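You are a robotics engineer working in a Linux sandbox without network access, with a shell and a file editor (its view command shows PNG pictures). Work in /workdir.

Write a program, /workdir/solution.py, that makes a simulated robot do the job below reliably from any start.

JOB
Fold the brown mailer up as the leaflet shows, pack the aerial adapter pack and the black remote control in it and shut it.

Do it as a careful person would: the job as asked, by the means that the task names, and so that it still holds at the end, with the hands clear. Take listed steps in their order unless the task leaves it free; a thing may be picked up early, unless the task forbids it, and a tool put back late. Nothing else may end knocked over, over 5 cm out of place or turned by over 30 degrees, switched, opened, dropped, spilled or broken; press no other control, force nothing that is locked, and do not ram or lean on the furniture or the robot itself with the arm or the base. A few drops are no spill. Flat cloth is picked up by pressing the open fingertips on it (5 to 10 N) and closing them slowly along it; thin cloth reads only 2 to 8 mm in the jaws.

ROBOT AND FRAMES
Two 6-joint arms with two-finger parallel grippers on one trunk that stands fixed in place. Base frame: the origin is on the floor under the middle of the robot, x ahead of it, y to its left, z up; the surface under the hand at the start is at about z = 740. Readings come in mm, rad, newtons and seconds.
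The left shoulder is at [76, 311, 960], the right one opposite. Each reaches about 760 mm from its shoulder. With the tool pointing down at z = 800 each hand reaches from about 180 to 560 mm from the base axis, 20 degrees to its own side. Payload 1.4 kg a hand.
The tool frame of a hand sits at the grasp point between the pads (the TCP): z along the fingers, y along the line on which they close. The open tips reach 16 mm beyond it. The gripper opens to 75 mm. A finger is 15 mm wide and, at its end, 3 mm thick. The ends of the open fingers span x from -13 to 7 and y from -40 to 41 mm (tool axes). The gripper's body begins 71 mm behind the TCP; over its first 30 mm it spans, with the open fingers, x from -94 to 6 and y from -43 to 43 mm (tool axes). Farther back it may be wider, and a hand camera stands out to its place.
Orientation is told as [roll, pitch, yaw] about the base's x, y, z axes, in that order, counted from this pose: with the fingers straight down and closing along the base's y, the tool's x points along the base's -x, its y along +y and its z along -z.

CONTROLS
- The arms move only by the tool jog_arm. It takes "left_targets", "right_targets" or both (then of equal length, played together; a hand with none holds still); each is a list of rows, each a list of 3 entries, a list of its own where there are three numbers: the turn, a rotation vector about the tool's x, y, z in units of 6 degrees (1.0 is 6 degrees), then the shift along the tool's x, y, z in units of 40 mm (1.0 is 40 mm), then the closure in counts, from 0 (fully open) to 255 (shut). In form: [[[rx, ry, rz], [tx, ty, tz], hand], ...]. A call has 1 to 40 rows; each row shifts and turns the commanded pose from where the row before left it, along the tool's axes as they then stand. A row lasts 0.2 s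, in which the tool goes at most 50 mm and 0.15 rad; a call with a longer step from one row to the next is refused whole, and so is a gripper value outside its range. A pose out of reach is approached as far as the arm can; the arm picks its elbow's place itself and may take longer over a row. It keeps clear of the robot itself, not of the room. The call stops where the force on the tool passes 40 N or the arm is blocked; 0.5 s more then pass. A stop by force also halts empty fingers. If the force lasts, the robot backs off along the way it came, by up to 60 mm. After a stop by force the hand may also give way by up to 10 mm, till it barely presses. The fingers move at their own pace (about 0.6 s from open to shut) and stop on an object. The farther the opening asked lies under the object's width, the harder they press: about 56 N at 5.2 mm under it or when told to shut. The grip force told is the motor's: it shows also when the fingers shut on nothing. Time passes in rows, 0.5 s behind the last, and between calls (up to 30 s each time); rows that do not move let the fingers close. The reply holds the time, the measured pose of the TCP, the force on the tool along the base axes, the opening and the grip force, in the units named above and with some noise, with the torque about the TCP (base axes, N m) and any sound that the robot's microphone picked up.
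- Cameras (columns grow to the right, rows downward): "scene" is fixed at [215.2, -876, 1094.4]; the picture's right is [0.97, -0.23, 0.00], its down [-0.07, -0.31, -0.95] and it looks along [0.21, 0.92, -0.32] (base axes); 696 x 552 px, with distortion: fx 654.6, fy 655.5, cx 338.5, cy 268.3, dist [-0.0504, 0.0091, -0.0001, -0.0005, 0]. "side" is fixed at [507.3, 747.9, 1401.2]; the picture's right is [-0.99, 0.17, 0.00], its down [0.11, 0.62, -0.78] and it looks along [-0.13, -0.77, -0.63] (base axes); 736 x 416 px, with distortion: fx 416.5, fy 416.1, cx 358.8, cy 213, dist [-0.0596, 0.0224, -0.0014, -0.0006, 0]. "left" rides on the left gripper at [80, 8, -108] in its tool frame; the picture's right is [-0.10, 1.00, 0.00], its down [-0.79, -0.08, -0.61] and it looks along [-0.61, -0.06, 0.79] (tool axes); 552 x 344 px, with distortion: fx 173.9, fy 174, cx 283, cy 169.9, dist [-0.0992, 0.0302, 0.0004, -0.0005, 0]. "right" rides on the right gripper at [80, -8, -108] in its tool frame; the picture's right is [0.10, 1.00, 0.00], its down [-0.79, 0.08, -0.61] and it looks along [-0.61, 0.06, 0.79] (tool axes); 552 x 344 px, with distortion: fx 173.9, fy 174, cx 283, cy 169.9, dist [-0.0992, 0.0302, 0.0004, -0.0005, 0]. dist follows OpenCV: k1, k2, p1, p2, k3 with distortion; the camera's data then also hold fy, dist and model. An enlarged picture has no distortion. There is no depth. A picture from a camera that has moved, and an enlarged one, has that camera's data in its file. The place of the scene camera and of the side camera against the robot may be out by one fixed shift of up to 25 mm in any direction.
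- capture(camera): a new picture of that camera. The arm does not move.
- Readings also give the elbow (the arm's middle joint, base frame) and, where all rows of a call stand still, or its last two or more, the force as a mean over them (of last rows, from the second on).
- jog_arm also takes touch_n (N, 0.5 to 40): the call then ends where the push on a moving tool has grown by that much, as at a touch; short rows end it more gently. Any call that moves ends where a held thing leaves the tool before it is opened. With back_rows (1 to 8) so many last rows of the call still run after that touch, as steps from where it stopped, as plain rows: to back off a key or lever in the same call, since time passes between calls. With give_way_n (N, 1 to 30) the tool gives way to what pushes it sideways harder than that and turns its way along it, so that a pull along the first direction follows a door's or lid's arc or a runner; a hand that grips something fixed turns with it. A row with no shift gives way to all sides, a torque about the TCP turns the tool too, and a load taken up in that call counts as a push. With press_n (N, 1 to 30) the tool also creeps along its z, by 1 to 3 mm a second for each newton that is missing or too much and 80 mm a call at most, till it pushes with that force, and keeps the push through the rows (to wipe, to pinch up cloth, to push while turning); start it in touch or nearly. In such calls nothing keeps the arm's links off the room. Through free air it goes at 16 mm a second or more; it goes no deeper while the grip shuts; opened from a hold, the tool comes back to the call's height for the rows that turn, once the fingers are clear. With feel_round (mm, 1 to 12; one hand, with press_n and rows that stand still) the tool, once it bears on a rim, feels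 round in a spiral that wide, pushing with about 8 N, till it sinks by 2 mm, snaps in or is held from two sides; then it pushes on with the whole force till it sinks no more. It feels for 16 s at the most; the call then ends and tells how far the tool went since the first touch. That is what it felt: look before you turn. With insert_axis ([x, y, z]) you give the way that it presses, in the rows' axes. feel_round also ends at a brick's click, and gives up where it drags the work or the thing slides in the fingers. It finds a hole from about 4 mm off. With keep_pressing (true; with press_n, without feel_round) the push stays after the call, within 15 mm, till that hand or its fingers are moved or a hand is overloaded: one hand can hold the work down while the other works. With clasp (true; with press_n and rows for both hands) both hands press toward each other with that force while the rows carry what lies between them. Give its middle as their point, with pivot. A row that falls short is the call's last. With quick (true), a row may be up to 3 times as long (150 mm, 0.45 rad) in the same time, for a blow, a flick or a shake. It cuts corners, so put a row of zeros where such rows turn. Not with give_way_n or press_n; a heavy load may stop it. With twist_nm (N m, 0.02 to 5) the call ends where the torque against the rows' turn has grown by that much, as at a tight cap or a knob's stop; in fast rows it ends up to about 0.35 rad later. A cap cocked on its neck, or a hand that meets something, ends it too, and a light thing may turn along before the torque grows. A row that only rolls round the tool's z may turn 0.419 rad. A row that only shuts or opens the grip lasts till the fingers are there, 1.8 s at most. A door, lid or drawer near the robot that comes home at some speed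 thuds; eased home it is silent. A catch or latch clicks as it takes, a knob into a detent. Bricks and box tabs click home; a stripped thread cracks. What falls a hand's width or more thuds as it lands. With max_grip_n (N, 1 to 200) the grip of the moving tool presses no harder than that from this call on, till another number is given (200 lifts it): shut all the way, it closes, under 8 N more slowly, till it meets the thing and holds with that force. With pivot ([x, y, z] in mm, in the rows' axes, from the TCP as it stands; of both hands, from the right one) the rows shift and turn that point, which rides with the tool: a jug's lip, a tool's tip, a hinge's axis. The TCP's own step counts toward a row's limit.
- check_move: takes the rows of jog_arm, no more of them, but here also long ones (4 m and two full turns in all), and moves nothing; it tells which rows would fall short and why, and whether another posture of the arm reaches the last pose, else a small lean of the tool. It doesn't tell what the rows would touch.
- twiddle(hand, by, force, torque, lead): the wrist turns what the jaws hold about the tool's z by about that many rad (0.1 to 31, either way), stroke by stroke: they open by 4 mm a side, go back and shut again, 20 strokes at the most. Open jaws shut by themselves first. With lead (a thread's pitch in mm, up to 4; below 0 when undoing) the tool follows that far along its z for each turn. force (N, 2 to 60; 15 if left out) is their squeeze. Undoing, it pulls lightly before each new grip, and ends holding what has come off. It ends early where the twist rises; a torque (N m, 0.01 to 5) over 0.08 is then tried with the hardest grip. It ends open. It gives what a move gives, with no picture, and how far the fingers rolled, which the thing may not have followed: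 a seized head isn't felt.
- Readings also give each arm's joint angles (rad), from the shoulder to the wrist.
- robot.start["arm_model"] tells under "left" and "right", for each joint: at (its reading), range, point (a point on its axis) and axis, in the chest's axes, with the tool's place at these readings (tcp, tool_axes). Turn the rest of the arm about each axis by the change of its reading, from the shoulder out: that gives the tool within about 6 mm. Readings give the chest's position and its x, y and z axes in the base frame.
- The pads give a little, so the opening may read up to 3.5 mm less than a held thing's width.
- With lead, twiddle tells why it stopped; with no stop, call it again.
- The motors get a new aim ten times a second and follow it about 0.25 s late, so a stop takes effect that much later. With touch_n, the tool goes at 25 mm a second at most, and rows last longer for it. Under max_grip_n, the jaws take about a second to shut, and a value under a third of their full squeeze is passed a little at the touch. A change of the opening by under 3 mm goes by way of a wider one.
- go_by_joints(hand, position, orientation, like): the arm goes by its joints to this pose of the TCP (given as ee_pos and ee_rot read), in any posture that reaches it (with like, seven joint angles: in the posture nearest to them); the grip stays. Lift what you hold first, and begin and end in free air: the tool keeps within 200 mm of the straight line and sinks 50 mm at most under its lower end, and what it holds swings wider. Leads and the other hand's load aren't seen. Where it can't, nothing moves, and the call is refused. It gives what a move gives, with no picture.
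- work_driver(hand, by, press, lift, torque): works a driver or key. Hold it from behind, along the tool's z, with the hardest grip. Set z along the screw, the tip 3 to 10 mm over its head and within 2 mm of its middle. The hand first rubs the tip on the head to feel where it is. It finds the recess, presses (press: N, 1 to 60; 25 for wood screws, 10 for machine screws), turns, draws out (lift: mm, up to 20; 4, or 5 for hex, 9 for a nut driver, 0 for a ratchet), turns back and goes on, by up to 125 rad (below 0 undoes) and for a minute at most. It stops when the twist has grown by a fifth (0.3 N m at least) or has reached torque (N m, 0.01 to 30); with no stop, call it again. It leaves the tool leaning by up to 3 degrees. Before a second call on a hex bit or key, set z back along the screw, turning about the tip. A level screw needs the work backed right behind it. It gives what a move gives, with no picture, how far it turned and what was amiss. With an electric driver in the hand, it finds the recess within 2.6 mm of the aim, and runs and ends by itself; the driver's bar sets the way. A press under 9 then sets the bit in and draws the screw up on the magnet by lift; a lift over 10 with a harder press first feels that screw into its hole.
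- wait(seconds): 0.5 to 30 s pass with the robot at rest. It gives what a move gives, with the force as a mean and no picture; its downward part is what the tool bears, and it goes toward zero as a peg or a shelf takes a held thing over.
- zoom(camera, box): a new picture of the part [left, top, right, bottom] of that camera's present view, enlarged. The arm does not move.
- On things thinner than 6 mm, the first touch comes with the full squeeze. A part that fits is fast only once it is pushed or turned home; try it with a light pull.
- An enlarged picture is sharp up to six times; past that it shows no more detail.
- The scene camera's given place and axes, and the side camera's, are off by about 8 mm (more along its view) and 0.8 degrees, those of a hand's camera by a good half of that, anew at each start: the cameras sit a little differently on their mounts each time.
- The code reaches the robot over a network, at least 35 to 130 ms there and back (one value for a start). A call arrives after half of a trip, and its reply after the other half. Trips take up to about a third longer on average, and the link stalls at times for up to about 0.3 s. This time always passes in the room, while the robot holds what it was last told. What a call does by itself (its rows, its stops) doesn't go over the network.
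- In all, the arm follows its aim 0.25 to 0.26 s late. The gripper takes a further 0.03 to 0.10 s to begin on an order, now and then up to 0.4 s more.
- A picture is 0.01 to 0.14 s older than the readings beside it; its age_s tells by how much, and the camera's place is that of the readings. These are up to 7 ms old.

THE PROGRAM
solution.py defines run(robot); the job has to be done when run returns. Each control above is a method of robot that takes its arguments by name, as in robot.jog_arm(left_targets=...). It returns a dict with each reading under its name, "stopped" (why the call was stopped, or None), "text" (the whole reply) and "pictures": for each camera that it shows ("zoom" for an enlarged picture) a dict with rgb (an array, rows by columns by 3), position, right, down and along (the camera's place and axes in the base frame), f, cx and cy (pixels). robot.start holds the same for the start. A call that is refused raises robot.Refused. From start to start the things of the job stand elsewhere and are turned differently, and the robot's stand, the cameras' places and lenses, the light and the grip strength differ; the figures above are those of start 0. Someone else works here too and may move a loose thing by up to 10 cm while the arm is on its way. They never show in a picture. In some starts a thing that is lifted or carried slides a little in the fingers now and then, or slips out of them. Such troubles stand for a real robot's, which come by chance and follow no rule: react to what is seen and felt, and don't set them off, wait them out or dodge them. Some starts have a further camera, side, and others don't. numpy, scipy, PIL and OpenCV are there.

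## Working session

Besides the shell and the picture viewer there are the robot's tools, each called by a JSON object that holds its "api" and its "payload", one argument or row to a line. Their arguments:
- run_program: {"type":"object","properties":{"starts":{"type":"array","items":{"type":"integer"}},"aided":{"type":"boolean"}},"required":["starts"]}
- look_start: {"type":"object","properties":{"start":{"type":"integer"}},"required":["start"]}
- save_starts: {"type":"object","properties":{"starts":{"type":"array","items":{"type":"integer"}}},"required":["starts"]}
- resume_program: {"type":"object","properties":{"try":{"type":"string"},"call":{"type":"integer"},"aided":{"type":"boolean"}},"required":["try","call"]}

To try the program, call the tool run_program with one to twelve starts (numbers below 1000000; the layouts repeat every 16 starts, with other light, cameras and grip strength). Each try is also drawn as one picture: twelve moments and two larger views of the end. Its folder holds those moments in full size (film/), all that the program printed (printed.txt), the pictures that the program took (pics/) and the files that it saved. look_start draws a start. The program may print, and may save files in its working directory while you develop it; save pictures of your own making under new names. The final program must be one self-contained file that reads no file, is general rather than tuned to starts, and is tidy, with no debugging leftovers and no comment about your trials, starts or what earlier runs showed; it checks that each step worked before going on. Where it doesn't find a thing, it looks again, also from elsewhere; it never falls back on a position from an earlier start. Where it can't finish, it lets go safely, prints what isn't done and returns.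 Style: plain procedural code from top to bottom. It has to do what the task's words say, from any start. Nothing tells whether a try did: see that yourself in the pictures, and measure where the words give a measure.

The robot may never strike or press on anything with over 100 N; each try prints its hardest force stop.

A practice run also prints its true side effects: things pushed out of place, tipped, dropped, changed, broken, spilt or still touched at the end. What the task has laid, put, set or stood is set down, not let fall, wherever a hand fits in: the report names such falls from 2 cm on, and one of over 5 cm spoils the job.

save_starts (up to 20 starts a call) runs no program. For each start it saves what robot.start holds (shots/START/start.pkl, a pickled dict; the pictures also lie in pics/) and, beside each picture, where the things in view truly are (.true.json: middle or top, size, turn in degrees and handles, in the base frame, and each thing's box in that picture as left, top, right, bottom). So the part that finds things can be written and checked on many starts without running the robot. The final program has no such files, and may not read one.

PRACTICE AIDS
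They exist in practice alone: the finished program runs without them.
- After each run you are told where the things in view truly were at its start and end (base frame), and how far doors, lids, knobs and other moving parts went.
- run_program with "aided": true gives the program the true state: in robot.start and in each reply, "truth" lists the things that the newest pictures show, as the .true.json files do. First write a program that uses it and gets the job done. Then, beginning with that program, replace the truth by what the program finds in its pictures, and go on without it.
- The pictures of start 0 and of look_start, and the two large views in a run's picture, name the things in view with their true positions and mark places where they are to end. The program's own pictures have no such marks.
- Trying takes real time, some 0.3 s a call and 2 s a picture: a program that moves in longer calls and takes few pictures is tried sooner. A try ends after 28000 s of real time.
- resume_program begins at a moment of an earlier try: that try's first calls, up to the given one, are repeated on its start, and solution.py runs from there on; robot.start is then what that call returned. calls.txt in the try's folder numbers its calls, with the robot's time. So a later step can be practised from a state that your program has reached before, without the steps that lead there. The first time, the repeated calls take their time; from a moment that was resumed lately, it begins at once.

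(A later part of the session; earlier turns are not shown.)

```bash
cd /workdir && cat src/c_vision.py
```

```text
# ---------------------------------------------------------------- seeing


def camera_pose(pic):
    R = np.array([pic["right"], pic["down"], pic["along"]], float).T
    return frame(Rotation.from_matrix(R).as_matrix(), pic["position"])


def project(pic, P):
    """Pixels of points given in the camera's own frame; nan for those that it cannot see."""
    z = np.where(P[..., 2] > 15, P[..., 2], np.nan)
    x, y = P[..., 0] / z, P[..., 1] / z
    if "dist" in pic:
        k1, k2, p1, p2, k3 = pic["dist"]
        r2 = x * x + y * y
        g = 1 + r2 * (k1 + r2 * (k2 + r2 * k3))
        x, y = x * g + 2 * p1 * x * y + p2 * (r2 + 2 * x * x), y * g + p1 * (r2 + 2 * y * y) + 2 * p2 * x * y
    return np.stack([pic["cx"] + pic["f"] * x, pic["cy"] + pic.get("fy", pic["f"]) * y], -1)


def rays(pic, px):
    """Directions, in the camera's frame, of pixels."""
    K = np.array([[pic["f"], 0, pic["cx"]], [0, pic.get("fy", pic["f"]), pic["cy"]], [0, 0, 1.0]])
    stop = (cv2.TERM_CRITERIA_COUNT, 30, 0)
    xy = cv2.undistortPointsIter(np.asarray(px, float).reshape(-1, 1, 2), K,
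                                 np.array(pic.get("dist", np.zeros(5)), float), None, None, stop)[:, 0]
    return np.c_[xy, np.ones(len(xy))]


def sample(image, px):
    px = np.nan_to_num(px, nan=-1e4).clip(-1e4, 1e4).astype(np.float32)
    flat = px.reshape(-1, 2)
    pad = np.zeros((-len(flat) % 1000, 2), np.float32)
    grid = np.vstack([flat, pad]).reshape(-1, 1000, 2)
    out = cv2.remap(image, grid, None, cv2.INTER_LINEAR, borderMode=cv2.BORDER_CONSTANT, borderValue=(np.nan,) * 4)
    return out.reshape((-1,) + image.shape[2:])[:len(flat)].reshape(px.shape[:-1] + image.shape[2:])


def outline_points(polygon, spacing):
    """Points along a polygon's sides, with the outward direction at each."""
    P = np.array(polygon, float)
    Q = np.roll(P, -1, 0)
    turn = np.sign(np.sum(P[:, 0] * Q[:, 1] - P[:, 1] * Q[:, 0]))
    points, normals = [], []
    for a, b in zip(P, Q):
        length = np.linalg.norm(b - a)
        n = int(round(length / spacing))
        for i in range(n):
            points.append(a + (b - a) * (i + 0.5) / n)
            normals.append(turn * vec(b[1] - a[1], a[0] - b[0]) / length)
    return np.array(points).reshape(-1, 2), np.array(normals).reshape(-1, 2)


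def in_polygon(polygon, P):
    A = np.array(polygon, float)
    B = np.roll(A, -1, 0)
    x, y = P[..., 0, None], P[..., 1, None]
    dy = np.where(B[:, 1] == A[:, 1], 1e-9, B[:, 1] - A[:, 1])
    crossing = ((A[:, 1] > y) != (B[:, 1] > y)) & (x < A[:, 0] + (y - A[:, 1]) * (B[:, 0] - A[:, 0]) / dy)
    return crossing.sum(-1) % 2 == 1


def on_blank(P):
    return np.any([in_polygon(p[3], P) for p in PANELS.values()], 0)


def blank_edges(spacing=4.0):
    points, normals = [], []
    for _, _, _, polygon in PANELS.values():
        p, n = outline_points(polygon, spacing)
        free = ~on_blank(p + 1.0 * n)
        points.append(p[free])
        normals.append(n[free])
    for slot in SLOTS:
        p, n = outline_points(slot, spacing)
        points.append(p)
        normals.append(-n)
    p, n = np.vstack(points), np.vstack(normals)
    return np.c_[p, np.full(len(p), CARD)], np.c_[n, np.zeros(len(n))]


BLANK_EDGE, BLANK_NORMAL = blank_edges()


def hand_hulls(opening):
    """The gripper as convex pieces, in its tool frame."""
    hulls = [[(x, y, z) for x in (-94, 6) for y in (-43, 43) for z in (-92, -69)],
             [(-44 + 33 * np.cos(a), 33 * np.sin(a), z) for a in np.arange(0, 6.2, 0.5) for z in (-92, -200)]]
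    for s in (1, -1):
        hulls.append([(x, s * (opening / 2 + y), z) for z, fin, thick in ((16, -6, 3), (-54, -86, 24), (-71, -90, 24))
                      for x in (fin, 7) for y in (-0.5, thick)])
    return [np.array(h, float) for h in hulls]


def hidden_by_hands(pic):
    mask = np.zeros(pic["rgb"].shape[:2], np.uint8)
    view = inv(pic["pose"])
    for hand, (T, opening) in pic["hands"].items():
        hulls = hand_hulls(opening)
        if hand != pic["hand"]:
            hulls.append(np.array([(x, y, z) for x in (-14, 106) for y in (-24, 24) for z in (-138, -102)], float))
        for hull in hulls:
            edges = np.linspace(hull[:, None], hull[None], 5).reshape(-1, 3)
            P = apply(view @ T, edges)
            P = P[(P[:, 2] > 16) & (np.hypot(P[:, 0], P[:, 1]) < 2.6 * P[:, 2])]
            if len(P) > 2:
                cv2.fillConvexPoly(mask, cv2.convexHull(np.round(project(pic, P)).astype(np.int32)), 1)
    size = 7 if S["sightings"] else 25
    return cv2.dilate(mask, np.ones((size, size), np.uint8)) > 0


def camera_at(pic, e):
    return true_pose(pic["hand"], pic["q"], e) @ twist(e[6:12]) @ pic["mount"]


def prepare(pic, hand=None):
    pic = dict(pic, hand=hand, hands={h: (where(h), S["last"][h + "_width"]) for h in HANDS})
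    if hand:
        pic["q"] = read_joints(S["last"], hand)
        pic["mount"] = inv(forward(S["chain"][hand], pic["q"])[0]) @ camera_pose(pic)
    pic["pose"] = camera_at(pic, S["error"][hand]) if hand else camera_pose(pic)
    rgb = cv2.GaussianBlur(pic["rgb"].astype(np.float32), (0, 0), 0.6)
    hidden = hidden_by_hands(pic)
    warmth = np.log((rgb[..., 0] + 4) / (rgb[..., 2] + 4))
    grey = (np.abs(warmth - 0.03) < 0.17) & (rgb[..., 1] > 70) & ~hidden
    level = np.median(warmth[grey]) if grey.sum() > 2000 else 0.03
    pic["warmth"] = np.where(hidden, np.nan, warmth - level).astype(np.float32)
    pic["brown"] = np.where(hidden, np.nan, rgb[..., 0] - np.exp(level) * rgb[..., 2]).astype(np.float32)
    pic["light"] = np.where(hidden, np.nan, rgb.mean(-1)).astype(np.float32)
    return pic


def look(hand):
    return prepare(S["robot"].capture(camera=hand)["pictures"][hand], hand)


MAP_STEP = 4.0
MAP = np.stack(np.meshgrid(np.arange(40, 860, MAP_STEP), np.arange(-700, 700, MAP_STEP), indexing="ij"), -1)


def from_above(pic, image, height):
    """A picture's image laid out on MAP at this height over the table; nan where it is not seen."""
    P = apply(inv(pic["pose"]), np.dstack([MAP, np.full(MAP.shape[:2], TABLE + height)]))
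    P[np.hypot(P[..., 0], P[..., 1]) > 2.4 * P[..., 2]] = np.nan
    return sample(image, project(pic, P))


def flat_at(x, y, yaw):
    return frame(rot_z(yaw), (x, y, TABLE))


def spot_blank(pics):
    """The place of the flat blank, to a centimetre or two, and how well it matches there (0 to 1)."""
    votes = []
    for pic in pics:
        card = np.clip((pic["warmth"] - 0.21) / 0.1, -1, 1) * (pic["light"] > 45)
        votes.append(from_above(pic, card.astype(np.float32), CARD))
    votes = np.array(votes)
    vote = np.nansum(votes, 0) / np.maximum(1, np.isfinite(votes).sum(0))
    half = 80
    grid = np.stack(np.meshgrid(*2 * [np.arange(-half, half + 1) * MAP_STEP], indexing="ij"), -1)
    shape = on_blank(grid).astype(np.float32)
    shape = 2 * shape - cv2.dilate(shape, np.ones((13, 13), np.uint8))
    padded = np.pad(vote.astype(np.float32), half)
    best = (-1.0, None)
    for yaw in range(-180, 180, 3):
        turned = cv2.warpAffine(shape, cv2.getRotationMatrix2D((half, half), yaw, 1), shape.shape)
        score = cv2.matchTemplate(padded, turned, cv2.TM_CCORR) / np.abs(shape).sum()
        i = np.unravel_index(score.argmax(), score.shape)
        if score[i] > best[0]:
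            best = (score[i], flat_at(*MAP[i], yaw))
    return best[1], best[0]


def find_edges(pic, px, across, reach):
    """How far along `across` the nearest step from card to not card lies from each pixel; nan if none."""
    s = np.arange(-reach - 1, reach + 1.01, 0.25)
    profile = sample(pic["brown"], px[:, None] + s[None, :, None] * across[:, None])
    step = np.nan_to_num(profile[:, :-8] - profile[:, 8:])
    s = s[4:-4]
    k = (step * np.exp(-0.5 * (s / reach) ** 2)).argmax(1)
    found = (step[np.arange(len(k)), k] > 9) & (k > 0) & (k < len(s) - 1)
    return np.where(found, s[k], np.nan)


def edge_pixels(pic, view, points, normals, along):
    """The pixels of edge points, and the picture's direction across the edge, away from the card."""
    P = apply(view, points)
    P[np.hypot(P[:, 0], P[:, 1]) > 2.4 * P[:, 2]] = np.nan
    px = project(pic, P)
    t = project(pic, apply(view, points + 0.5 * along)) - px
    outward = project(pic, apply(view, points + 0.5 * normals)) - px
    across = np.c_[t[:, 1], -t[:, 0]] / (np.linalg.norm(t, axis=1)[:, None] + 1e-9)
    return px, across * np.sign((across * outward).sum(1))[:, None]


def fit_camera(pic, B, reaches=(24, 24, 16, 16, 12, 8, 5, 3, 3, 2)):
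    """The camera's pose in the frame of the flat blank, its covariance, and the share of edges that fit."""
    C = inv(B) @ pic["pose"]
    scale = vec(1, 1, 1, 0.004, 0.004, 0.004)
    along = np.cross((0, 0, 1.0), BLANK_NORMAL)
    for reach in reaches:
        px, across = edge_pixels(pic, inv(C), BLANK_EDGE, BLANK_NORMAL, along)
        seen = np.isfinite(sample(pic["brown"], px))
        miss = find_edges(pic, px, across, reach)
        ok = np.isfinite(miss)
        if ok.sum() < 40:
            return C, None, 0.0
        J = np.array([((project(pic, apply(inv(C @ twist(d)), BLANK_EDGE[ok])) - px[ok]) * across[ok]).sum(1)
                      for d in np.diag(0.1 * scale)]).T / 0.1
        J, miss, x = np.nan_to_num(J), miss[ok], np.zeros(6)
        for _ in range(6):
            weight = 1 / (1 + ((miss - J @ x) / max(0.5, reach / 5)) ** 2)
            H = J.T @ (J * weight[:, None]) + 0.02 * np.eye(6)
            x = np.linalg.solve(H, J.T @ (weight * miss))
        C = C @ twist(x * scale)
    return C, 4 * np.linalg.inv(H) * np.outer(scale, scale), (np.abs(miss) < 1).sum() / seen.sum()


def sight_blank(pics):
    """Adds these pictures of the flat blank, which lies at the newest of S["places"], to what is known of the arms."""
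    count = 0
    for pic in pics:
        pic["pose"] = camera_at(pic, S["error"][pic["hand"]])
        C, cov, share = fit_camera(pic, flat_at(*S["places"][-1]))
        pic["dbg"] = (C, share)
        if share > 0.5:
            cov = cov + np.diag(np.r_[3 * [0.6], 3 * [0.004]] ** 2)
            keep = {k: pic[k] for k in ("hand", "q", "mount")}
            S["sightings"].append((keep, len(S["places"]) - 1, C, np.linalg.inv(np.linalg.cholesky(cov))))
            count += 1
    if count:
        adjust()
    return count


ERROR_MEAN = np.r_[np.radians([0, -0.5, 0.8]), np.zeros(12)]
ERROR_SD = np.r_[np.radians([0.6, 0.3, 0.5, 3.0, 2.0, 3.0]), 6, 6, 6, np.radians([0.4, 0.4, 0.3]), 4, 4, 4]


def slope(f, x, step):
    y = f(x)
    return y, np.array([f(x + d) - y for d in np.diag(step)]).T / step


def adjust():
    """Fits the errors of both arms and the blank's places to all sightings."""
    x = np.r_[S["error"]["left"], S["error"]["right"], np.ravel(S["places"])]
    step = np.r_[ERROR_SD, 1, 1, 1] * 1e-3
    for _ in range(3):
        H, g = 1e-4 * np.eye(len(x)), np.zeros(len(x))
        terms = []
        for i, hand in enumerate(HANDS):
            def prior(e):
                off = true_pose(hand, S["usual"][hand], e) - forward(S["chain"][hand], S["usual"][hand])[0]
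                return (np.r_[e[:12], off[:3, 3]] - ERROR_MEAN) / ERROR_SD
            own = np.arange(15) + 15 * i
            terms.append((own, *slope(prior, x[own], step[:15]), 1.0))
        for pic, place, C, whiten in S["sightings"]:
            def miss(e):
                D = inv(flat_at(*e[15:]) @ C) @ camera_at(pic, e)
                return whiten @ np.r_[D[:3, 3], cv2.Rodrigues(D[:3, :3])[0][:, 0]]
            own = np.r_[np.arange(15) + 15 * HANDS.index(pic["hand"]), np.arange(3) + 30 + 3 * place]
            r, J = slope(miss, x[own], step)
            terms.append((own, r, J, (1 + r @ r / 20) ** -0.5))
        for own, r, J, weight in terms:
            H[np.ix_(own, own)] += weight * J.T @ J
            g[own] += weight * J.T @ r
        x = x - np.linalg.solve(H, g)
    S["error"] = {hand: x[15 * i:15 * i + 15] for i, hand in enumerate(HANDS)}
    S["places"] = list(x[30:].reshape(-1, 3))
    S["box"] = flat_at(*S["places"][-1])
    S["dbg"] = np.array([t[1] for t in terms[2:]])


PLAIN = {"f": 100.0, "cx": 220.0, "cy": 140.0}
PLAIN_RAYS = np.dstack([*np.meshgrid((np.arange(440) - 220) / 100, (np.arange(280) - 140) / 100), np.ones((280, 440))])
PANEL_EDGES = {name: outline_points(panel[3], 4.0) for name, panel in PANELS.items()}


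def silhouette(view, frames):
    """The mailer as the camera PLAIN would see it."""
    mask = np.zeros(PLAIN_RAYS.shape[:2], np.uint8)
    for name, T in frames.items():
        polygon = np.array(PANELS[name][3])
        P = apply(view @ T, np.c_[polygon, np.full(len(polygon), CARD / 2)])
        if P[:, 2].min() < 20:
            P = np.linspace(P, np.roll(P, -1, 0), 30, axis=1).reshape(-1, 3)
            P = P[P[:, 2] >= 20]
        if len(P) > 2:
            cv2.fillPoly(mask, [np.round(8 * project(PLAIN, P)).astype(np.int32)], 1, shift=3)
    return mask


def card_votes(pic):
    """For each pixel of PLAIN: above 0 where the picture shows card, below where it does not."""
    if "votes" not in pic:
        card = np.clip((pic["warmth"] - 0.21) / 0.1, -1, 1) * np.clip(pic["light"] / 30 - 0.3, 0, 1)
        votes = np.nan_to_num(sample(card.astype(np.float32), project(pic, 100 * PLAIN_RAYS)))
        pic["votes"] = (votes / np.linalg.norm(PLAIN_RAYS, axis=-1) ** 3).astype(np.float32)
    return pic["votes"]


def overlap(pics, B, angles):
    frames = panel_frames(angles)
    return sum(float((card_votes(pic) * silhouette(inv(pic["pose"]) @ B, frames)).sum()) for pic in pics)


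def search_mailer(pics, B, angles, ranges):
    """Moves the mailer and turns the creases in `ranges` till it covers the card in the pictures best."""
    angles = dict(angles)
    best = overlap(pics, B, angles)
    for size in (16, 8, 4):
        for name, (low, high) in ranges.items():
            tried = np.arange(low, high + 1, 8.0) if size == 16 else np.clip(angles.get(name, 0) + vec(-size, size) / 2, low, high)
            for angle in tried:
                score = overlap(pics, B, {**angles, name: angle})
                if score > best + 2:
                    best, angles[name] = score, angle
        for _ in range(8):
            shifts = [B @ frame(rot_z(s * d[2] * size / 3), s * size * vec(*d[:2], 0)) for d in np.eye(3) for s in (1, -1)]
            scores = [overlap(pics, C, angles) for C in shifts]
            if max(scores) < best + 2:
                break
            best, B = max(scores), shifts[int(np.argmax(scores))]
    return B, angles


def outline_seen(pic, view, frames):
    """For each panel, the points of its edge that border on something else than card in this picture."""
    mask = silhouette(view, frames).astype(np.float32)
    out = {}
    for name, (points, normals) in PANEL_EDGES.items():
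        V = view @ frames[name]
        face = CARD * (inv(V)[2, 3] > CARD / 2)
        points, normals = np.c_[points, np.full(len(points), face)], np.c_[normals, np.zeros(len(points))]
        along = np.cross((0, 0, 1.0), normals)
        plain, across = edge_pixels(PLAIN, V, points, normals, along)
        free = sample(mask, plain + 2.5 * across) < 0.2
        px, across = edge_pixels(pic, V, points, normals, along)
        free &= np.isfinite(sample(pic["brown"], px))
        if free.any():
            out[name] = (points[free], px[free], across[free])
    return out


def fit_mailer(pics, B, angles, free, reaches=(10, 8, 5, 3, 3, 2)):
    """Fits the mailer's place and the creases named in `free` to its outline. Also tells the share that fits."""
    sd = np.r_[20, 20, 8, np.full(len(free), 10.0), np.tile(np.r_[3 * [0.6], 3 * [0.004]], len(pics))]
    n = 3 + len(free)

    def state(x):
        x = x * sd
        now = {**angles, **{name: angles.get(name, 0.0) + d for name, d in zip(free, x[3:n])}}
        return B @ frame(rot_z(x[2]), (*x[:2], 0)), now, [pic["pose"] @ twist(d) for pic, d in zip(pics, x[n:].reshape(-1, 6))]

    x, share = np.zeros(len(sd)), 0.0
    for reach in reaches:
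        placed, now, cameras = state(x)
        frames = panel_frames(now)
        edges = [(i, name, *edge) for i, pic in enumerate(pics)
                 for name, edge in outline_seen(pic, inv(cameras[i]) @ placed, frames).items()]
        if not edges:
            break
        miss = np.concatenate([find_edges(pics[i], px, across, reach) for i, _, _, px, across in edges])

        def shifts(y):
            placed, now, cameras = state(y)
            frames, views = panel_frames(now), [inv(C) @ placed for C in cameras]
            return np.concatenate([((project(pics[i], apply(views[i] @ frames[name], points)) - px) * across).sum(1)
                                   for i, name, points, px, across in edges])
        ok = np.isfinite(miss)
        share = np.mean(np.abs(np.nan_to_num(miss, nan=9)) < 1.3)
        J, miss, d = np.nan_to_num(slope(shifts, x, np.full(len(x), 1e-3))[1][ok]), miss[ok], np.zeros(len(x))
        for _ in range(6):
            weight = 0.3 / (1 + ((miss - J @ d) / max(0.6, reach / 5)) ** 2)
            H = J.T @ (J * weight[:, None]) + np.eye(len(x))
            d = np.linalg.solve(H, J.T @ (weight * miss) - x)
        x = x + d
    return (*state(x)[:2], share)
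```

```bash
cd /workdir && cat src/d_steps.py src/e_fold.py w/dev.py w/e9.py w/e6.py w/build.sh
```

```text
# ---------------------------------------------------------------- finding and placing the blank

SURVEY = [(300, 330, 970, 0), (400, 170, 970, 0), (410, 135, 940, 90)]
GAUGING = [(330, 150, 820, 90), (380, 130, 810, 0, 60), (400, 110, 800, 0, 25, 0), (380, 110, 800, 90, 45)]


def must(why):
    if why:
        raise Trouble(f"a move was cut short: {why}")


def both_look(*pose):
    must(move({hand: [own_side(hand, *pose)] for hand in HANDS}, opening={hand: 75 for hand in HANDS}, rest=1))
    return [look(hand) for hand in HANDS]


def find_blank(pics):
    B, match = spot_blank(pics)
    S["places"].append(vec(*B[:2, 3], yaw_of(B)))
    if match < 0.35 or not sight_blank(pics):
        raise Trouble("the flat mailer was not found")


def survey():
    pics = [pic for pose in SURVEY for pic in both_look(*pose)]
    find_blank(pics)
    for pose in GAUGING:
        sight_blank(both_look(*pose))
    for pic in pics:
        pic["pose"] = camera_at(pic, S["error"][pic["hand"]])
    return pics


def table_light(pic):
    """The picture's brightness from above, as a multiple of the table's."""
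    light, warmth = from_above(pic, pic["light"], 0), from_above(pic, pic["warmth"], 0)
    bare = (np.abs(warmth) < 0.08) & (np.abs(MAP[..., 0] - 430) < 150) & (np.abs(MAP[..., 1]) < 450)
    return light / np.median(light[bare]) if bare.sum() > 200 else light * np.nan


def leaflet_foot(pics):
    """How far ahead the leaflet's stand begins."""
    white = np.max([np.nan_to_num(table_light(pic)) > 1.18 for pic in pics], 0)
    white &= (MAP[..., 0] > 540) & (np.abs(MAP[..., 1]) < 200)
    white = cv2.morphologyEx(white.astype(np.uint8), cv2.MORPH_OPEN, np.ones((2, 5), np.uint8))
    parts = cv2.connectedComponentsWithStats(white)[2][1:]
    feet = [MAP[top, 0, 0] for _, top, width, height, _ in parts if max(width, height) * MAP_STEP > 120]
    return min(feet, default=600.0)


def drag_path(A, B, far):
    """Places for the blank from A to B on which it stays short of x = far."""
    far = max(far, apply(A, BLANK_EDGE)[:, 0].max())
    path = []
    for t in np.linspace(0, 1, 25):
        T = blend(A @ frame(p=(0, 45, 0)), B @ frame(p=(0, 45, 0)), t) @ frame(p=(0, -45, 0))
        T[0, 3] -= max(0, apply(T, BLANK_EDGE)[:, 0].max() - far)
        path.append(T)
    return path


def drag_grips(path, far):
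    """Two points of the blank, as far apart as can be, that the hands can follow along the path."""
    grid = np.stack(np.meshgrid(np.arange(-210, 211, 15.0), np.arange(-105, 271, 15.0)), -1).reshape(-1, 2)
    ring = 16 * np.array([(np.cos(a), np.sin(a)) for a in np.arange(8) * np.pi / 4])
    grid = grid[on_blank(grid[:, None] + ring).all(1)]
    grid = np.c_[grid, np.zeros(len(grid))]
    tracks = np.array([apply(T, grid) for T in path])
    good = {}
    for hand in HANDS:
        reach = np.hypot(tracks[..., 0] - 76, tracks[..., 1] - 311 * SIDE[hand])
        good[hand] = np.flatnonzero(((tracks[..., 0] > 285) & (reach > 230) & (reach < 450) & (tracks[..., 0] < far - 70)).all(0))
    if not len(good["left"]) or not len(good["right"]):
        return None
    y = tracks[..., 1]
    apart = (y[:, good["left"], None] - y[:, None, good["right"]]).min(0)
    i, j = np.unravel_index(apart.argmax(), apart.shape)
    return {"left": grid[good["left"][i]], "right": grid[good["right"][j]]} if apart[i, j] > 125 else None


def drag_blank(goal, far):
    """Slides the flat blank to its working place under the fingertips of both hands."""
    for _ in range(6):
        d, a = gap(S["box"], goal)
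        if d < 18 and a < 0.12:
            return
        path, grips = drag_path(S["box"], goal, far), None
        while len(path) > 2 and not (grips := drag_grips(path, far)):
            path = path[:-2]
        if not grips:
            break

        def tips(T, height, hand):
            x, y, z = apply(T, grips[hand])
            return own_side(hand, x, SIDE[hand] * y, z + height, 0, 20) @ frame(p=(0, 0, -16))
        must(move({hand: [tips(path[0], 50, hand)] for hand in HANDS}, opening={hand: 0 for hand in HANDS}))
        must(move({hand: [tips(path[0], 12, hand), tips(path[0], -12, hand)] + [tips(T, -12, hand) for T in path[::2]]
                   + [tips(path[-1], 40, hand)] for hand in HANDS}, mm=15))
        pics = both_look(350, 140, 900, 0)
        B = search_mailer(pics, path[-1], {}, {})[0]
        S["places"].append(vec(*B[:2, 3], yaw_of(B)))
        if not sight_blank(pics):
            find_blank(pics + both_look(*SURVEY[0]))
        note("dragged", path[-1])
    raise Trouble("the flat mailer could not be slid into place")

# ---------------------------------------------------------------- folding
# Places and directions are in the mailer's frame here, mirrored in u while S["flip"] is -1.


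def tip(p, yaw, lean, toward, opening=0):
    """The tool's pose with its fingertips at p; with an opening, the lower fingertip."""
    if S["flip"] < 0:
        p, yaw, toward = (-p[0], p[1], p[2]), 180 - yaw, 180 - toward
    R = tool((0, 0, 0), yaw, lean, toward)[:3, :3]
    return S["box"] @ frame(R, p - R @ vec(0, -np.sign(R[2, 1]) * opening / 2, 16))


def pinned(hand, u, v, yaw, lean, toward, force=9):
    """The poses by which a shut hand comes down on the card and holds it."""
    T = tip((u, v, CARD + 2), yaw, lean, toward)
    return [frame(p=(0, 0, 25)) @ T, T, pressing(hand, T, (0, 0, -force))]


def on_flap(hinge, out, r, angle, off=0.0):
    """The point r from a crease, `off` behind the flap that lay toward `out` and is turned up by `angle`."""
    a, d = np.radians(angle), rot_z(out)[:, 0]
    return vec(*hinge, CARD / 2) + d * (r * np.cos(a) + off * np.sin(a)) + vec(0, 0, r * np.sin(a) - off * np.cos(a))


def bend_edge_up(hand, hinge, out, length, yaw, angle):
    """Presses a fingertip against the edge of a flat flap and takes it up, so that it stays a little raised."""
    def at(r, a, off=0.0):
        return tip(on_flap(hinge, out, r, a, off), yaw, 60, out + 180, 40)
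    path = [at(length + 15, 0, -14), at(length + 12, 0, 7), at(length - 16, 0, 7), at(length - 16, 0, -16)]
    for a in np.linspace(24, angle, 3):
        along = at(1, a)[:3, 3] - at(0, a)[:3, 3]
        path.append(pressing(hand, at(length - 2, a, -6), -5 * along))
    must(move({hand: path}, mm=9))
    note("edge up")
    must(move({hand: [at(length + 20, angle - 8)]}, mm=15))


def raise_tuck(folder, holder):
    must(move({holder: [tip((0, 170, 45), 0, 35, 90)], folder: [tip((0, 305, 45), 0, 60, -90, 40)]}, opening={holder: 0, folder: 40}))
    must(move({holder: pinned(holder, 0, 170, 0, 35, 90)}, mm=20))
    bend_edge_up(folder, (0, 229), 90, 56.3, 0, 46)
    note("tuck")


def fold_back_wall(folder, holder):
    must(move({holder: [tip((0, 170, 30), 0, 35, 90), *pinned(holder, 0, -15, 0, 48, 90, 6)],
               folder: [tip((0, 310, 40), 0, 55, -90), tip((0, 305, 20), 0, 55, -90), tip((0, 300, 7), 0, 55, -90)]}, mm=25, opening={folder: 0}))
    note("held")
    under = [(272, 7, 55), (258, 28, 68), (195, 85, 80), (140, 65, 78)]
    must(move({folder: [tip((0, v, w), 0, lean, -90) for v, w, lean in under]}, mm=15))
    note("under"); snap()

    def push(a):
        return tip(on_flap((0, 56.5), 90, 48, a, 5), 0, np.interp(a, (45, 90, 130, 172), (75, 68, 42, 12)), -90)
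    must(move({folder: [push(a) for a in range(48, 129, 16)]}, mm=15))
    note("128"); snap()
    must(move({holder: [tip((0, -25, 14), 0, 52, 90), tip((0, -190, 25), 0, 52, 90), tip((0, -230, 90), 0, 40, 90)]}))
    note("let go")
    must(move({folder: [push(a) for a in (142, 156, 170, 180)]}, mm=12, rest=1))
    note("flat"); snap()
    must(move({folder: [push(a) for a in range(160, 79, -16)] + [tip((0, 150, 70), 0, 60, -90)]}, mm=15))
    note("back"); snap()

# ---- dev helpers
import pickle, time, os
np.set_printoptions(precision=1, suppress=True, linewidth=200)
SHORT={'front wall':'front','back wall':'back','lid':'lid','tuck flap':'tuck'}
for a_,b_ in (('right','+'),('left','-')):
    SHORT.update({a_+' front ear':'front ear'+b_,a_+' back ear':'back ear'+b_,a_+' outer wall':'outer'+b_,a_+' wall top':'top'+b_,a_+' inner wall':'inner'+b_,a_+' lid wing':'wing'+b_})
def t_angles(r=None):
    r=r or S['last']
    return {SHORT[t['name'][13:]]:t['now'] for t in r.get('truth',[]) if 'now' in t}
def t_box(r=None):
    r=r or S['last']
    for t in r.get('truth',[]):
        if t['name']=='brown mailer': return frame(rot_z(t['yaw']),[t['centre'][0],t['centre'][1],740]),t
    return None,None
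def snap(cam="scene",r=190,c=(0,20,40)):
    p=S['robot'].start['pictures'].get(cam) or pickle.load(open('/workdir/shots/%d/start.pkl'%(int(os.getcwd().split('start')[-1])%16 if 'start' in os.getcwd() else 15),'rb'))['pictures'][cam]
    x=project(p,apply(inv(camera_pose(p))@S['box'],[c]))[0]
    d=np.linalg.norm(apply(S['box'],c)-p['position']);k=r*p['f']/d
    H,W=p['rgb'].shape[:2]
    b=[int(max(0,x[0]-k)),int(max(0,x[1]-k*H/W)),int(min(W,x[0]+k)),int(min(H,x[1]+k*H/W))]
    return S['robot'].zoom(camera=cam,box=b)['pictures']['zoom']
class Counted:
    def __init__(s,robot,n=0): s.r=robot;s.n=n;s.start=robot.start;s.Refused=robot.Refused
    def __getattr__(s,k):
        def f(**a):
            s.n+=1
            return getattr(s.r,k)(**a)
        return f
def mark(name):
    pickle.dump(({k:v for k,v in S.items() if k!='robot'},S['robot'].n,S['robot'].start),open(f'mark_{name}.pkl','wb'))
    say(f'MARK {name} call {S["robot"].n}')
def restore(robot,run,name,resync=False):
    import glob
    d,n,start=pickle.load(open(glob.glob(f'/workdir/runs/{run}*/mark_{name}.pkl')[0],'rb'))
    S.clear();S.update(d);S['robot']=Counted(robot,n);S['robot'].start=start
    S['last']=robot.start if 'left_ee_pos' in robot.start else S['robot'].wait(seconds=0.5)
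    if resync:
        for h in HANDS: S['aim'][h]=read_pose(S['last'],h);S['q'][h]=read_joints(S['last'],h)
    return S['robot']
LOG=[]
def note(t,want=None):
    r=S['last'];B=S['box'];o=f"{t} t={r['time_s']:.0f}"
    if r['stopped']:o+=' STOP '+str(r['stopped'])[:90]
    for k,v in r.items():
        if 'out of reach' in k or 'sound' in k or 'hear' in k: o+=f' [{k[:25]}: {v}]'
    for h in HANDS:
        w=inv(B)@where(h)
        o+=f" {h[0].upper()}{np.round(apply(w,(0,0,16))).astype(int)}F{np.round(np.array(r[h+'_wrist_force'])@B[:3,:3]).astype(int)}w{r[h+'_width']:.0f}".replace('  ',' ').replace('[ ','[')
    b,t=t_box()
    if t:
        D=inv(B)@b
        o+=f" off{D[0,3]:.0f},{D[1,3]:.0f},{yaw_of(D):.0f},z{t['centre'][2]-741:.0f},t{t.get('tilt')} "+' '.join(f"{k.replace(' ear','E')}={v:.0f}" for k,v in sorted(t_angles().items()) if abs(v)>2.5)
    if want is not None: D=inv(want)@B;o+=f" vs wanted {D[0,3]:.0f},{D[1,3]:.0f},{yaw_of(D):.0f}"
    say(o)
def say(*a):
    with open('log.txt','a') as f: print(*a,file=f)
def run(robot):
    import traceback
    try: main(robot)
    except Exception as e:
        say(traceback.format_exc()[-700:])
        try: note('fail');snap()
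        except Exception: pass
    pickle.dump(S.get('log'),open('moves.pkl','wb'))
def close_up(hand,P,k=40):
    """zoom of the hand's camera on the base-frame point P"""
    if 'cam' not in S: S['cam']={}
    if hand not in S['cam']: S['cam'][hand]={a:b for a,b in look(hand).items() if a in('f','fy','cx','cy','dist','mount')}
    p=dict(S['cam'][hand],hand=hand,q=read_joints(S['last'],hand));x=project(p,apply(inv(camera_at(p,S['error'][hand])),[P]))[0]
    return S['robot'].zoom(camera=hand,box=[int(max(0,x[0]-k)),int(max(0,x[1]-k*.62)),int(min(552,x[0]+k)),int(min(344,x[1]+k*.62))])
def main(robot):
    robot=restore(robot,'020','sv',True);S['flip']=1
    L,R=HANDS
    move({R:[tip((0,100,60),0,45,90)],L:[tip((0,305,40),0,50,-90,40)]},opening={R:0,L:40});look(L)
    move({R:pinned(R,0,135,0,35,90,18)},mm=20)
    for lean,op,H in ((64,44,6),(64,44,11),(52,40,11),(22,30,7),(22,30,11),(10,56,9)):
        Q=lambda v,w:tip((0,v,w),0,lean,-90,op)
        P=lambda w,push,up:pressing(L,Q(284,w),S['box'][:3,:3]@vec(0,-push,up))
        move({L:[Q(302,20)]},opening={L:op})
        move({L:[Q(297,-6),Q(275,-6),P(2,H/2,-6),P(2,H,-6)]},mm=9);o=[]
        for k in range(9):
            w=inv(S['box'])@where(L);pt=(0,-np.sign(w[2,1])*op/2,16);p=apply(w,pt);a=t_angles()['tuck'];F=np.array(S['last']['left_wrist_force'])@S['box'][:3,:3]
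            o.append(f"{p[2]:.1f}/{a:.1f}/{F[1]:.0f},{F[2]:.0f}")
            if a>9 or p[1]<270: break
            move({L:[P(2+k*2,H,-1+k*0.9)]},mm=9)
        say(lean,H,' '.join(o),'lean now',round(np.degrees(np.arccos(-w[2,2]))),'box',(inv(S['box'])@t_box()[0])[1,3].round())
        move({L:[Q(305,20)]},mm=25)
def main(robot):
    robot=Counted(robot);begin(robot)
    pics=survey();foot=leaflet_foot(pics);say('foot',foot);note('start')
    s=1 if S['box'][1,1]>0 else -1
    drag_blank(flat_at(min(400,foot-250),-83*s,90*s-90),foot-20)
    S['flip']=s;mark('placed')
    fold_back_wall(*HANDS[::s]);mark('back')
#!/bin/bash
# usage: build.sh main.py   -> solution.py = src/[a-y]_*.py + main
cd /workdir; cat src/[a-y]_*.py "$@" > solution.py; python3 -m py_compile solution.py && echo built
```

View /workdir/start0/pics/000_scene.png

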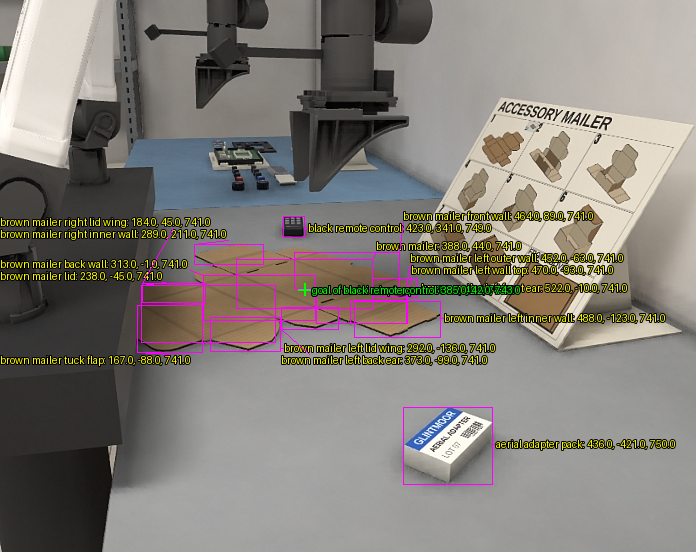

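```bash
cd /workdir && ls pics runs runs/028* runs/028*/pics | head -90; cat w/col.py w/mock.py w/t6.py w/out.sh w/logs.sh; nproc; free -g
```

```text
pics:

runs:
002_start0
003_start15
004_start0
005_start13
006_start13
007_start15
008_start15
009_start15
010_start15
011_start15
012_start15
013_start15
014_start11
014_start14
014_start6
014_start8
015_start13
015_start3
015_start8
016_start0
016_start15
017_start15
018_start0
018_start15
019_start15
020_start15
021_start15
022_start15
023_start15
024_start15
025_start15
026_start15
027_start15
028_start15

runs/028_start15:
calls.txt
film
film.png
log.txt
moves.pkl
pics
printed.txt
solution.py

runs/028_start15/pics:
063_zoom.json
063_zoom.png
065_left.json
065_left.png
# offline clearance / reach helper
import pickle,sys,glob
for f in sorted(glob.glob('/workdir/src/[a-y]_*.py')): exec(open(f).read())
exec(open('/workdir/w/dev.py').read())
class R0: start=pickle.load(open('/workdir/shots/15/start.pkl','rb'))
begin(R0)
def boxpts(x,y,z,d=6):
    g=np.array(np.meshgrid(*[np.linspace(a,b,max(2,int(abs(b-a)/d)+1)) for a,b in (x,y,z)])).reshape(3,-1).T
    return g
def hand_parts(w):
    P={}
    for s,n in ((1,'f+'),(-1,'f-')):
        pts=[]
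        for z in np.r_[16:-57:-3,-57:-72:-5]:
            t=np.interp(-z,[-16,12,54,71],[3,7.5,26,26]);xf=np.interp(-z,[-16,57],[-5.5,-90])
            for x in np.linspace(xf,6.5,max(3,int((6.5-xf)/4))):
                for y in (0,t/2,t): pts.append((x,s*(w/2+y),z))
        P[n]=np.array(pts)
    P['body']=boxpts((-94,6),(-43,43),(-92,-71))
    a=np.radians(np.arange(0,360,15))
    P['cyl']=np.array([(-44+31*np.cos(t),31*np.sin(t),z) for t in a for z in range(-195,-91,8)])
    P['cam']=np.vstack([boxpts((68,106),(-22,22),(-138,-102)),boxpts((-14,70),(-6,6),(-128,-114))])
    return P
def seg_dist(poly,P):
    A=np.array(poly,float);B=np.roll(A,-1,0);d=B-A
    t=np.clip(((P[:,None]-A)*d).sum(-1)/(d*d).sum(-1),0,1)
    return np.linalg.norm(P[:,None]-A-t[...,None]*d,axis=-1).min(1)
def clear(T,w,angles,lim=8,skip=()):
    """T in the box frame"""
    F=panel_frames(angles);out={}
    for pn,pts in hand_parts(w).items():
        W=apply(T,pts)
        if W[:,2].min()<lim and 'table' not in skip: out[pn+'/table']=round(W[:,2].min(),1)
        for n,(_,_,_,poly) in PANELS.items():
            if n in skip: continue
            L=apply(inv(F[n]),W);h=np.abs(L[:,2]-1.5)-1.5;m=h<lim
            if not m.any(): continue
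            L=L[m];h=h[m];ins=in_polygon(poly,L[:,:2]);e=seg_dist(poly,L[:,:2])
            d=np.where(ins,h,np.hypot(np.maximum(h,0),e))
            pen=ins&(h<1.5)
            v=-e[pen].max() if pen.any() and (L[ins,2].min()<0 and L[ins,2].max()>3) else d.min()
            if v<lim: out[pn+'/'+n]=round(float(v),1)
    return out
def hh(Tl,wl,Tr,wr):
    from scipy.spatial import cKDTree
    a=apply(Tl,np.vstack(list(hand_parts(wl).values())));b=apply(Tr,np.vstack(list(hand_parts(wr).values())))
    return round(cKDTree(a).query(b)[0].min())
def tp(p,yaw=0,lean=0,toward=0,pt=(0,0,16)):
    T=tool([0,0,0],yaw,lean,toward); T[:3,3]=np.array(p,float)-T[:3,:3]@np.array(pt,float)
    return T
def reach(hand,T,x0s=(310,360,420),y0=0):
    o=[]
    for x0 in x0s:
        W=frame(rot_z(-90),[x0,y0,740])@T;ch=S['chain'][hand];best=None
        for q6 in (0,1.5,-1.5):
            q=S['q'][hand].copy();q[5]=q6;q[0]=np.arctan2(W[1,3]-ch['point'][0][1],W[0,3]-76);q[4]=np.pi/2
            q,m=inverse(ch,W,q)
            mar=np.degrees(np.minimum(q-ch['range'][:,0],ch['range'][:,1]-q))
            if best is None or (round(m,1),-mar.min())<best[0]: best=((round(m,1),-mar.min()),mar.argmin()+1)
        pts=apply(W,np.vstack(list(hand_parts(0).values())))
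        o.append(f"{x0}:"+(f"miss{best[0][0]:.0f}" if best[0][0]>.5 else f"{-best[0][1]:.0f}")+f"(j{best[1]}) x{pts[:,0].min():.0f}..{pts[:,0].max():.0f}")
    return ' '.join(o)
def draw(items,angles,views=((0,0),(90,0),(0,90),(35,30)),sc=1.1,size=460):
    F=panel_frames(angles);ims=[]
    for az,el in views:
        a,e=np.radians([az,el]);r=vec(np.cos(a),np.sin(a),0);f=vec(-np.sin(a)*np.cos(e),np.cos(a)*np.cos(e),-np.sin(e));up=np.cross(r,f)
        pj=lambda P:np.c_[size/2+sc*P@r,size*(.8-.3*np.sin(e))-sc*P@up].astype(np.int32)
        im=np.full((size,size,3),255,'u1')
        for T,w in items:
            for n,p in hand_parts(w).items():
                ov=im.copy();cv2.fillConvexPoly(ov,cv2.convexHull(pj(apply(T,p if n!='cam' else p[p[:,0]>67]))),(120,120,120) if n[0]!='f' else (200,80,0));im=cv2.addWeighted(im,.55,ov,.45,0)
        for n,(_,_,_,poly) in PANELS.items():
            cv2.polylines(im,[pj(apply(F[n],np.c_[poly,np.full(len(poly),1.5)]))],True,(0,60,200),1,cv2.LINE_AA)
        ims.append(im)
    return np.hstack(ims)
def solve(hand,W):
    ch=S['chain'][hand];best=None
    for q6 in (0,1.5,-1.5):
        q=S['q'][hand].copy();q[5]=q6;q[0]=np.arctan2(W[1,3]-ch['point'][0][1],W[0,3]-76);q[4]=np.pi/2
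        q,m=inverse(ch,W,q)
        mar=np.degrees(np.minimum(q-ch['range'][:,0],ch['range'][:,1]-q))
        k=(round(m,1),-mar.min())
        if best is None or k<best[0]: best=(k,q,mar.argmin()+1)
    return best
def armclear(hand,B,T,angles):
    """joint margin, min x of hand, clearance of arm links (centre line distance) to panels"""
    k,q,j=solve(hand,B@T)
    _,P,_=forward(S['chain'][hand],q)
    pts=np.vstack([np.linspace(P[i],P[i+1],12) for i in (2,3,4)])
    W=apply(inv(B),pts);F=panel_frames(angles);best=(1e9,'')
    for n,(_,_,_,poly) in PANELS.items():
        L=apply(inv(F[n]),W);ins=in_polygon(poly,L[:,:2]);d=np.where(ins,abs(L[:,2]),np.hypot(L[:,2],seg_dist(poly,L[:,:2])))
        best=min(best,(round(d.min()),n))
    hp=apply(B@T,np.vstack(list(hand_parts(0).values())))
    return (f"miss{k[0]:.0f}" if k[0]>.5 else f"{-k[1]:.0f}")+f"(j{j}) x{hp[:,0].min():.0f} w{P[3:5,0].min():.0f} arm{best}"
def boxat(x,y,vdir): return frame(rot_z(vdir-90),[x,y,740])
# offline dry run: kinematics only.  usage: exec after col.py
from scipy.spatial import cKDTree
class Mock:
    class Refused(Exception): pass
    def __init__(s,start):
        s.start=start;s.r=dict(start);s.t=0;s.rows=0
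        s.ch={h:arm_chain(start,h) for h in HANDS};s.T={h:read_pose(start,h) for h in HANDS};s.q={h:read_joints(start,h) for h in HANDS};s.w={h:75. for h in HANDS}
        s.pts={};s.worst={};s.trace=[];s.hold={}
    def P(s,h):
        w=round(s.w[h]/10)*10
        if w not in s.pts: s.pts[w]=np.vstack(list(hand_parts(w).values()))[::5]
        return apply(s.T[h],s.pts[w])
    def low(s,k,v):
        s.worst[k]=min(s.worst.get(k,1e9),round(float(v)))
    def jog_arm(s,left_targets=None,right_targets=None,**o):
        R={h:r for h,r in (('left',left_targets),('right',right_targets)) if r}
        n={len(r) for r in R.values()};assert len(n)==1 and max(n)<=40
        for i in range(max(n)):
            for h,r in R.items():
                rv,t,g=r[i];rv=np.radians(6)*np.array(rv);t=40*np.array(t)
                assert np.linalg.norm(t)<=50.01 and np.linalg.norm(rv)<=0.1501,(h,t,rv)
                s.T[h]=s.T[h]@frame(rot(rv),t);s.w[h]=max(s.hold.get(h,0),75*(1-g/255))
                s.q[h],m=inverse(s.ch[h],s.T[h],s.q[h]);s.low('miss',-m)
                s.low('joint_'+h[0],np.degrees(np.minimum(s.q[h]-s.ch[h]['range'][:,0],s.ch[h]['range'][:,1]-s.q[h])).min())
                P=s.P(h);s.low('minx',min(P[:,0].min(),forward(s.ch[h],s.q[h])[1][3:5,0].min()));s.low('-maxx',-P[:,0].max())
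                c=apply(s.T[h],(88,0,-120));s.low('cam',max(c[0]-180,c[2]-860));s.low('j5x',forward(s.ch[h],s.q[h])[1][4,0])
                B_=apply(s.T[h],[(x,y,z) for x in (-94,6) for y in (-43,43) for z in (-92,-71)]+[(x,y,z) for x in (68,106) for y in(-22,22) for z in(-138,-102)]);s.low('bodyz',B_[:,2].min()-740)
            if np.linalg.norm(s.T['left'][:3,3]-s.T['right'][:3,3])<400: s.low('gap',cKDTree(s.P('left')).query(s.P('right'))[0].min())
            s.t+=.2;s.trace.append({h:(s.T[h].copy(),s.w[h]) for h in HANDS})
        s.t+=.6
        return s.reply()
    def wait(s,seconds): s.t+=seconds;return s.reply()
    def reply(s):
        r=dict(s.r,stopped=None,time_s=s.t,text='')
        for h in HANDS:
            r[h+'_ee_pos']=s.T[h][:3,3].copy();r[h+'_ee_rot']=Rotation.from_matrix(s.T[h][:3,:3]@DOWN).as_euler('xyz')
            q=np.zeros(7);q[JOINTS]=s.q[h];r[h+'_joint angles']=q;r[h+'_width']=s.w[h]
        return r
    def capture(s,camera): return {'pictures':{camera:s.start['pictures'][camera]}}
def mock(n=15):
    m=Mock(pickle.load(open(f'/workdir/shots/{n}/start.pkl','rb')));begin(m);S['box']=t_box({'truth':things(n)})[0];S['places']=[vec(*S['box'][:2,3],yaw_of(S['box']))];return m
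def note(t,want=None):
    m=S['robot'];print('  ',t,f't={m.t:.0f}',' '.join(f'{k}={v}' for k,v in sorted(m.worst.items()) if v<dict(miss=0,joint_l=15,joint_r=15,cam=20,j5x=220,minx=160,bodyz=15,gap=50).get(k,-540)));m.worst={}
def say(*a): print(*a)
def snap(*a,**k): pass
def mark(n): pass
def look(h): return None
def things(n):
    import json
    return [t for f in glob.glob(f'/workdir/shots/{n}/pics/*.true.json') for t in json.load(open(f))['things']]
exec(open('/workdir/w/col.py').read());exec(open('/workdir/w/mock.py').read())
for x0 in (350,400):
  for s in (1,-1):
    m=mock();S['box']=flat_at(x0,-83*s,90*s-90);S['flip']=s;print(x0,s)
    both_look(350,140,900,0)
    try: fold_back_wall(*HANDS[::s])
    except Trouble as e: print('   TROUBLE',e)
    if s==1 and x0==400: break
#!/bin/bash
# usage: out.sh [cols] [W] [glob]: montage of the newest run
d=$(ls -d /workdir/runs/* | tail -1); cd $d; date; echo $d
python3 /workdir/w/mont.py ${1:-3} ${2:-500} $(ls pics/${3:-*zoom.png})
#!/bin/bash
n=$(ls -d /workdir/runs/* | tail -1 | sed 's/.*runs\///; s/_.*//')
for d in /workdir/runs/${1:-$n}_*; do echo "== $d"; cat $d/log.txt | cut -c1-${2:-230}; done
2
               total        used        free      shared  buff/cache   available
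Mem:               3           0           3           0           0           3
Swap:              0           0           0
```

```bash
cd /workdir && cat runs/028*/log.txt | cut -c1-300; cat runs/028*/printed.txt | head -30; ls runs/002*/pics runs/003*/pics | head -60; ls w/*.png; python3 - <<E
import json
t=json.load(open('shots/15/pics/'+sorted(__import__('os').listdir('shots/15/pics'))[-1]))
for x in t['things']: print(x)
E
```

```text
64 6 4.5/0.0/6,6 5.4/-0.0/3,2 6.0/-0.0/6,-1 7.3/1.1/7,-1 9.6/3.6/4,-2 13.9/5.2/6,-2 19.3/6.5/6,-2 23.4/7.3/6,-2 30.1/1.5/0,1 lean now 66 box 0.0
64 11 4.5/-0.1/7,8 6.4/-0.0/10,1 6.8/-0.0/8,-0 6.9/0.3/9,-1 9.9/3.0/8,0 23.5/0.5/0,-1 lean now 68 box 0.0
52 11 4.2/0.4/10,6 5.2/0.4/9,1 5.6/0.4/9,-1 8.2/2.7/10,-2 10.6/5.0/9,-0 13.8/6.8/7,-2 18.4/7.8/8,-2 23.9/9.2/9,-1 lean now 53 box 0.0
22 7 1.6/0.0/4,4 2.8/0.0/6,-1 3.8/0.8/6,-0 10.9/-0.0/-1,-0 lean now 26 box 0.0
22 11 1.9/-0.0/9,5 2.9/0.0/8,0 2.9/0.0/9,-0 6.0/2.0/8,-0 21.1/0.6/1,-1 lean now 30 box 0.0
10 9 0.8/0.5/7,4 1.5/0.5/6,-0 2.2/1.1/8,-0 4.6/3.6/7,-2 8.3/5.0/6,-2 13.6/6.2/8,-2 17.7/6.7/6,-2 21.8/7.5/6,-1 25.8/7.9/5,-1 lean now 11 box -1.0
runs/002_start0/pics:
000_left.json
000_left.png
000_right.json
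000_right.png
000_scene.json
000_scene.png
000_side.json
000_side.png
001_zoom.json
001_zoom.png
002_zoom.json
002_zoom.png
003_zoom.json
003_zoom.png
004_zoom.json
004_zoom.png
005_zoom.json
005_zoom.png
006_zoom.json
006_zoom.png

runs/003_start15/pics:
000_left.json
000_left.png
000_right.json
000_right.png
000_scene.json
000_scene.png
000_side.json
000_side.png
001_zoom.json
001_zoom.png
002_zoom.json
002_zoom.png
003_zoom.json
003_zoom.png
004_zoom.json
004_zoom.png
005_zoom.json
005_zoom.png
006_zoom.json
006_zoom.png
007_zoom.json
007_zoom.png
008_zoom.json
008_zoom.png
009_zoom.json
009_zoom.png
w/all_scene.png
w/all_side.png
w/m.png
w/rect.png
{'name': 'brown mailer', 'centre': [297.0, -20.0, 741.0], 'size': [186.0, 113.0, 3.0], 'yaw': -88.0, 'tilt': 0, 'foot_top_z': [740.0, 743.0], 'box': [340, 207, 426, 281]}
{'name': 'aerial adapter pack', 'centre': [283.0, -416.0, 750.0], 'size': [80.0, 45.0, 20.0], 'yaw': 65.0, 'tilt': 0, 'foot_top_z': [740.0, 760.0], 'box': [420, 130, 456, 155]}
{'name': 'brown mailer inside', 'top': [301.0, -20.0, 743.0], 'size': [142.0, 86.0], 'yaw': -88.0}
{'name': 'black remote control', 'centre': [354.0, 287.0, 749.0], 'size': [40.0, 92.0, 18.0], 'yaw': -84.0, 'tilt': 0, 'foot_top_z': [740.0, 758.0], 'box': [247, 339, 318, 379]}
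{'name': 'brown mailer right inner wall', 'centre': [306.0, -214.0, 741.0], 'handles': [[307.0, -237.0, 741.0]], 'moves': 'turns', 'axis': [-1.0, -0.04, 0.0], 'pivot': [304.0, -183.0, 741.0], 'now': 0.0, 'shut_open': [90.0, 0.0], 'box': [380, 174, 433, 198]}
{'name': 'brown mailer right wall top', 'centre': [304.0, -179.0, 741.0], 'moves': 'turns', 'axis': [-1.0, -0.04, 0.0], 'pivot': [304.0, -176.0, 741.0], 'now': 0.0, 'shut_open': [90.0, 0.0], 'box': [379, 189, 430, 199]}
{'name': 'brown mailer right outer wall', 'centre': [303.0, -145.0, 741.0], 'moves': 'turns', 'axis': [-1.0, -0.04, 0.0], 'pivot': [301.0, -113.0, 741.0], 'now': -0.0, 'shut_open': [90.0, 0.0], 'box': [370, 191, 432, 216]}
{'name': 'brown mailer left outer wall', 'centre': [292.0, 105.0, 741.0], 'moves': 'turns', 'axis': [1.0, 0.04, 0.0], 'pivot': [293.0, 73.0, 741.0], 'now': -0.0, 'shut_open': [90.0, 0.0], 'box': [326, 267, 404, 309]}
{'name': 'brown mailer left wall top', 'centre': [290.0, 140.0, 741.0], 'moves': 'turns', 'axis': [1.0, 0.04, 0.0], 'pivot': [290.0, 136.0, 741.0], 'now': 0.0, 'shut_open': [90.0, 0.0], 'box': [328, 293, 393, 311]}
{'name': 'brown mailer right back ear', 'centre': [389.0, -131.0, 741.0], 'handles': [[386.0, -150.0, 741.0]], 'moves': 'turns', 'axis': [-1.0, -0.04, 0.0], 'pivot': [390.0, -106.0, 741.0], 'now': 0.0, 'shut_open': [90.0, 0.0], 'box': [341, 191, 374, 208]}
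{'name': 'brown mailer left back ear', 'centre': [379.0, 99.0, 741.0], 'handles': [[374.0, 118.0, 741.0]], 'moves': 'turns', 'axis': [1.0, 0.04, 0.0], 'pivot': [382.0, 74.0, 741.0], 'now': 0.0, 'shut_open': [90.0, 0.0], 'box': [302, 259, 338, 287]}
{'name': 'brown mailer left inner wall', 'centre': [289.0, 174.0, 741.0], 'handles': [[288.0, 197.0, 741.0]], 'moves': 'turns', 'axis': [1.0, 0.04, 0.0], 'pivot': [290.0, 143.0, 741.0], 'now': 0.0, 'shut_open': [90.0, 0.0], 'box': [316, 295, 392, 339]}
{'name': 'brown mailer right front ear', 'centre': [216.0, -138.0, 741.0], 'handles': [[220.0, -158.0, 741.0]], 'moves': 'turns', 'axis': [-1.0, -0.04, 0.0], 'pivot': [212.0, -113.0, 741.0], 'now': -0.0, 'shut_open': [90.0, 0.0], 'box': [427, 204, 457, 223]}
{'name': 'brown mailer left front ear', 'centre': [206.0, 91.0, 741.0], 'handles': [[209.0, 111.0, 741.0]], 'moves': 'turns', 'axis': [1.0, 0.04, 0.0], 'pivot': [205.0, 66.0, 741.0], 'now': -0.0, 'shut_open': [90.0, 0.0], 'box': [400, 280, 440, 308]}
{'name': 'brown mailer back wall', 'centre': [385.0, -16.0, 741.0], 'moves': 'turns', 'axis': [0.04, -1.0, 0.0], 'pivot': [354.0, -17.0, 741.0], 'now': -0.0, 'shut_open': [90.0, 0.0], 'box': [306, 203, 369, 267]}
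{'name': 'brown mailer left lid wing', 'centre': [467.0, 93.0, 741.0], 'handles': [[478.0, 116.0, 741.0]], 'moves': 'turns', 'axis': [1.0, 0.04, 0.0], 'pivot': [466.0, 70.0, 741.0], 'now': 0.0, 'shut_open': [90.0, 0.0], 'box': [251, 245, 306, 271]}
```

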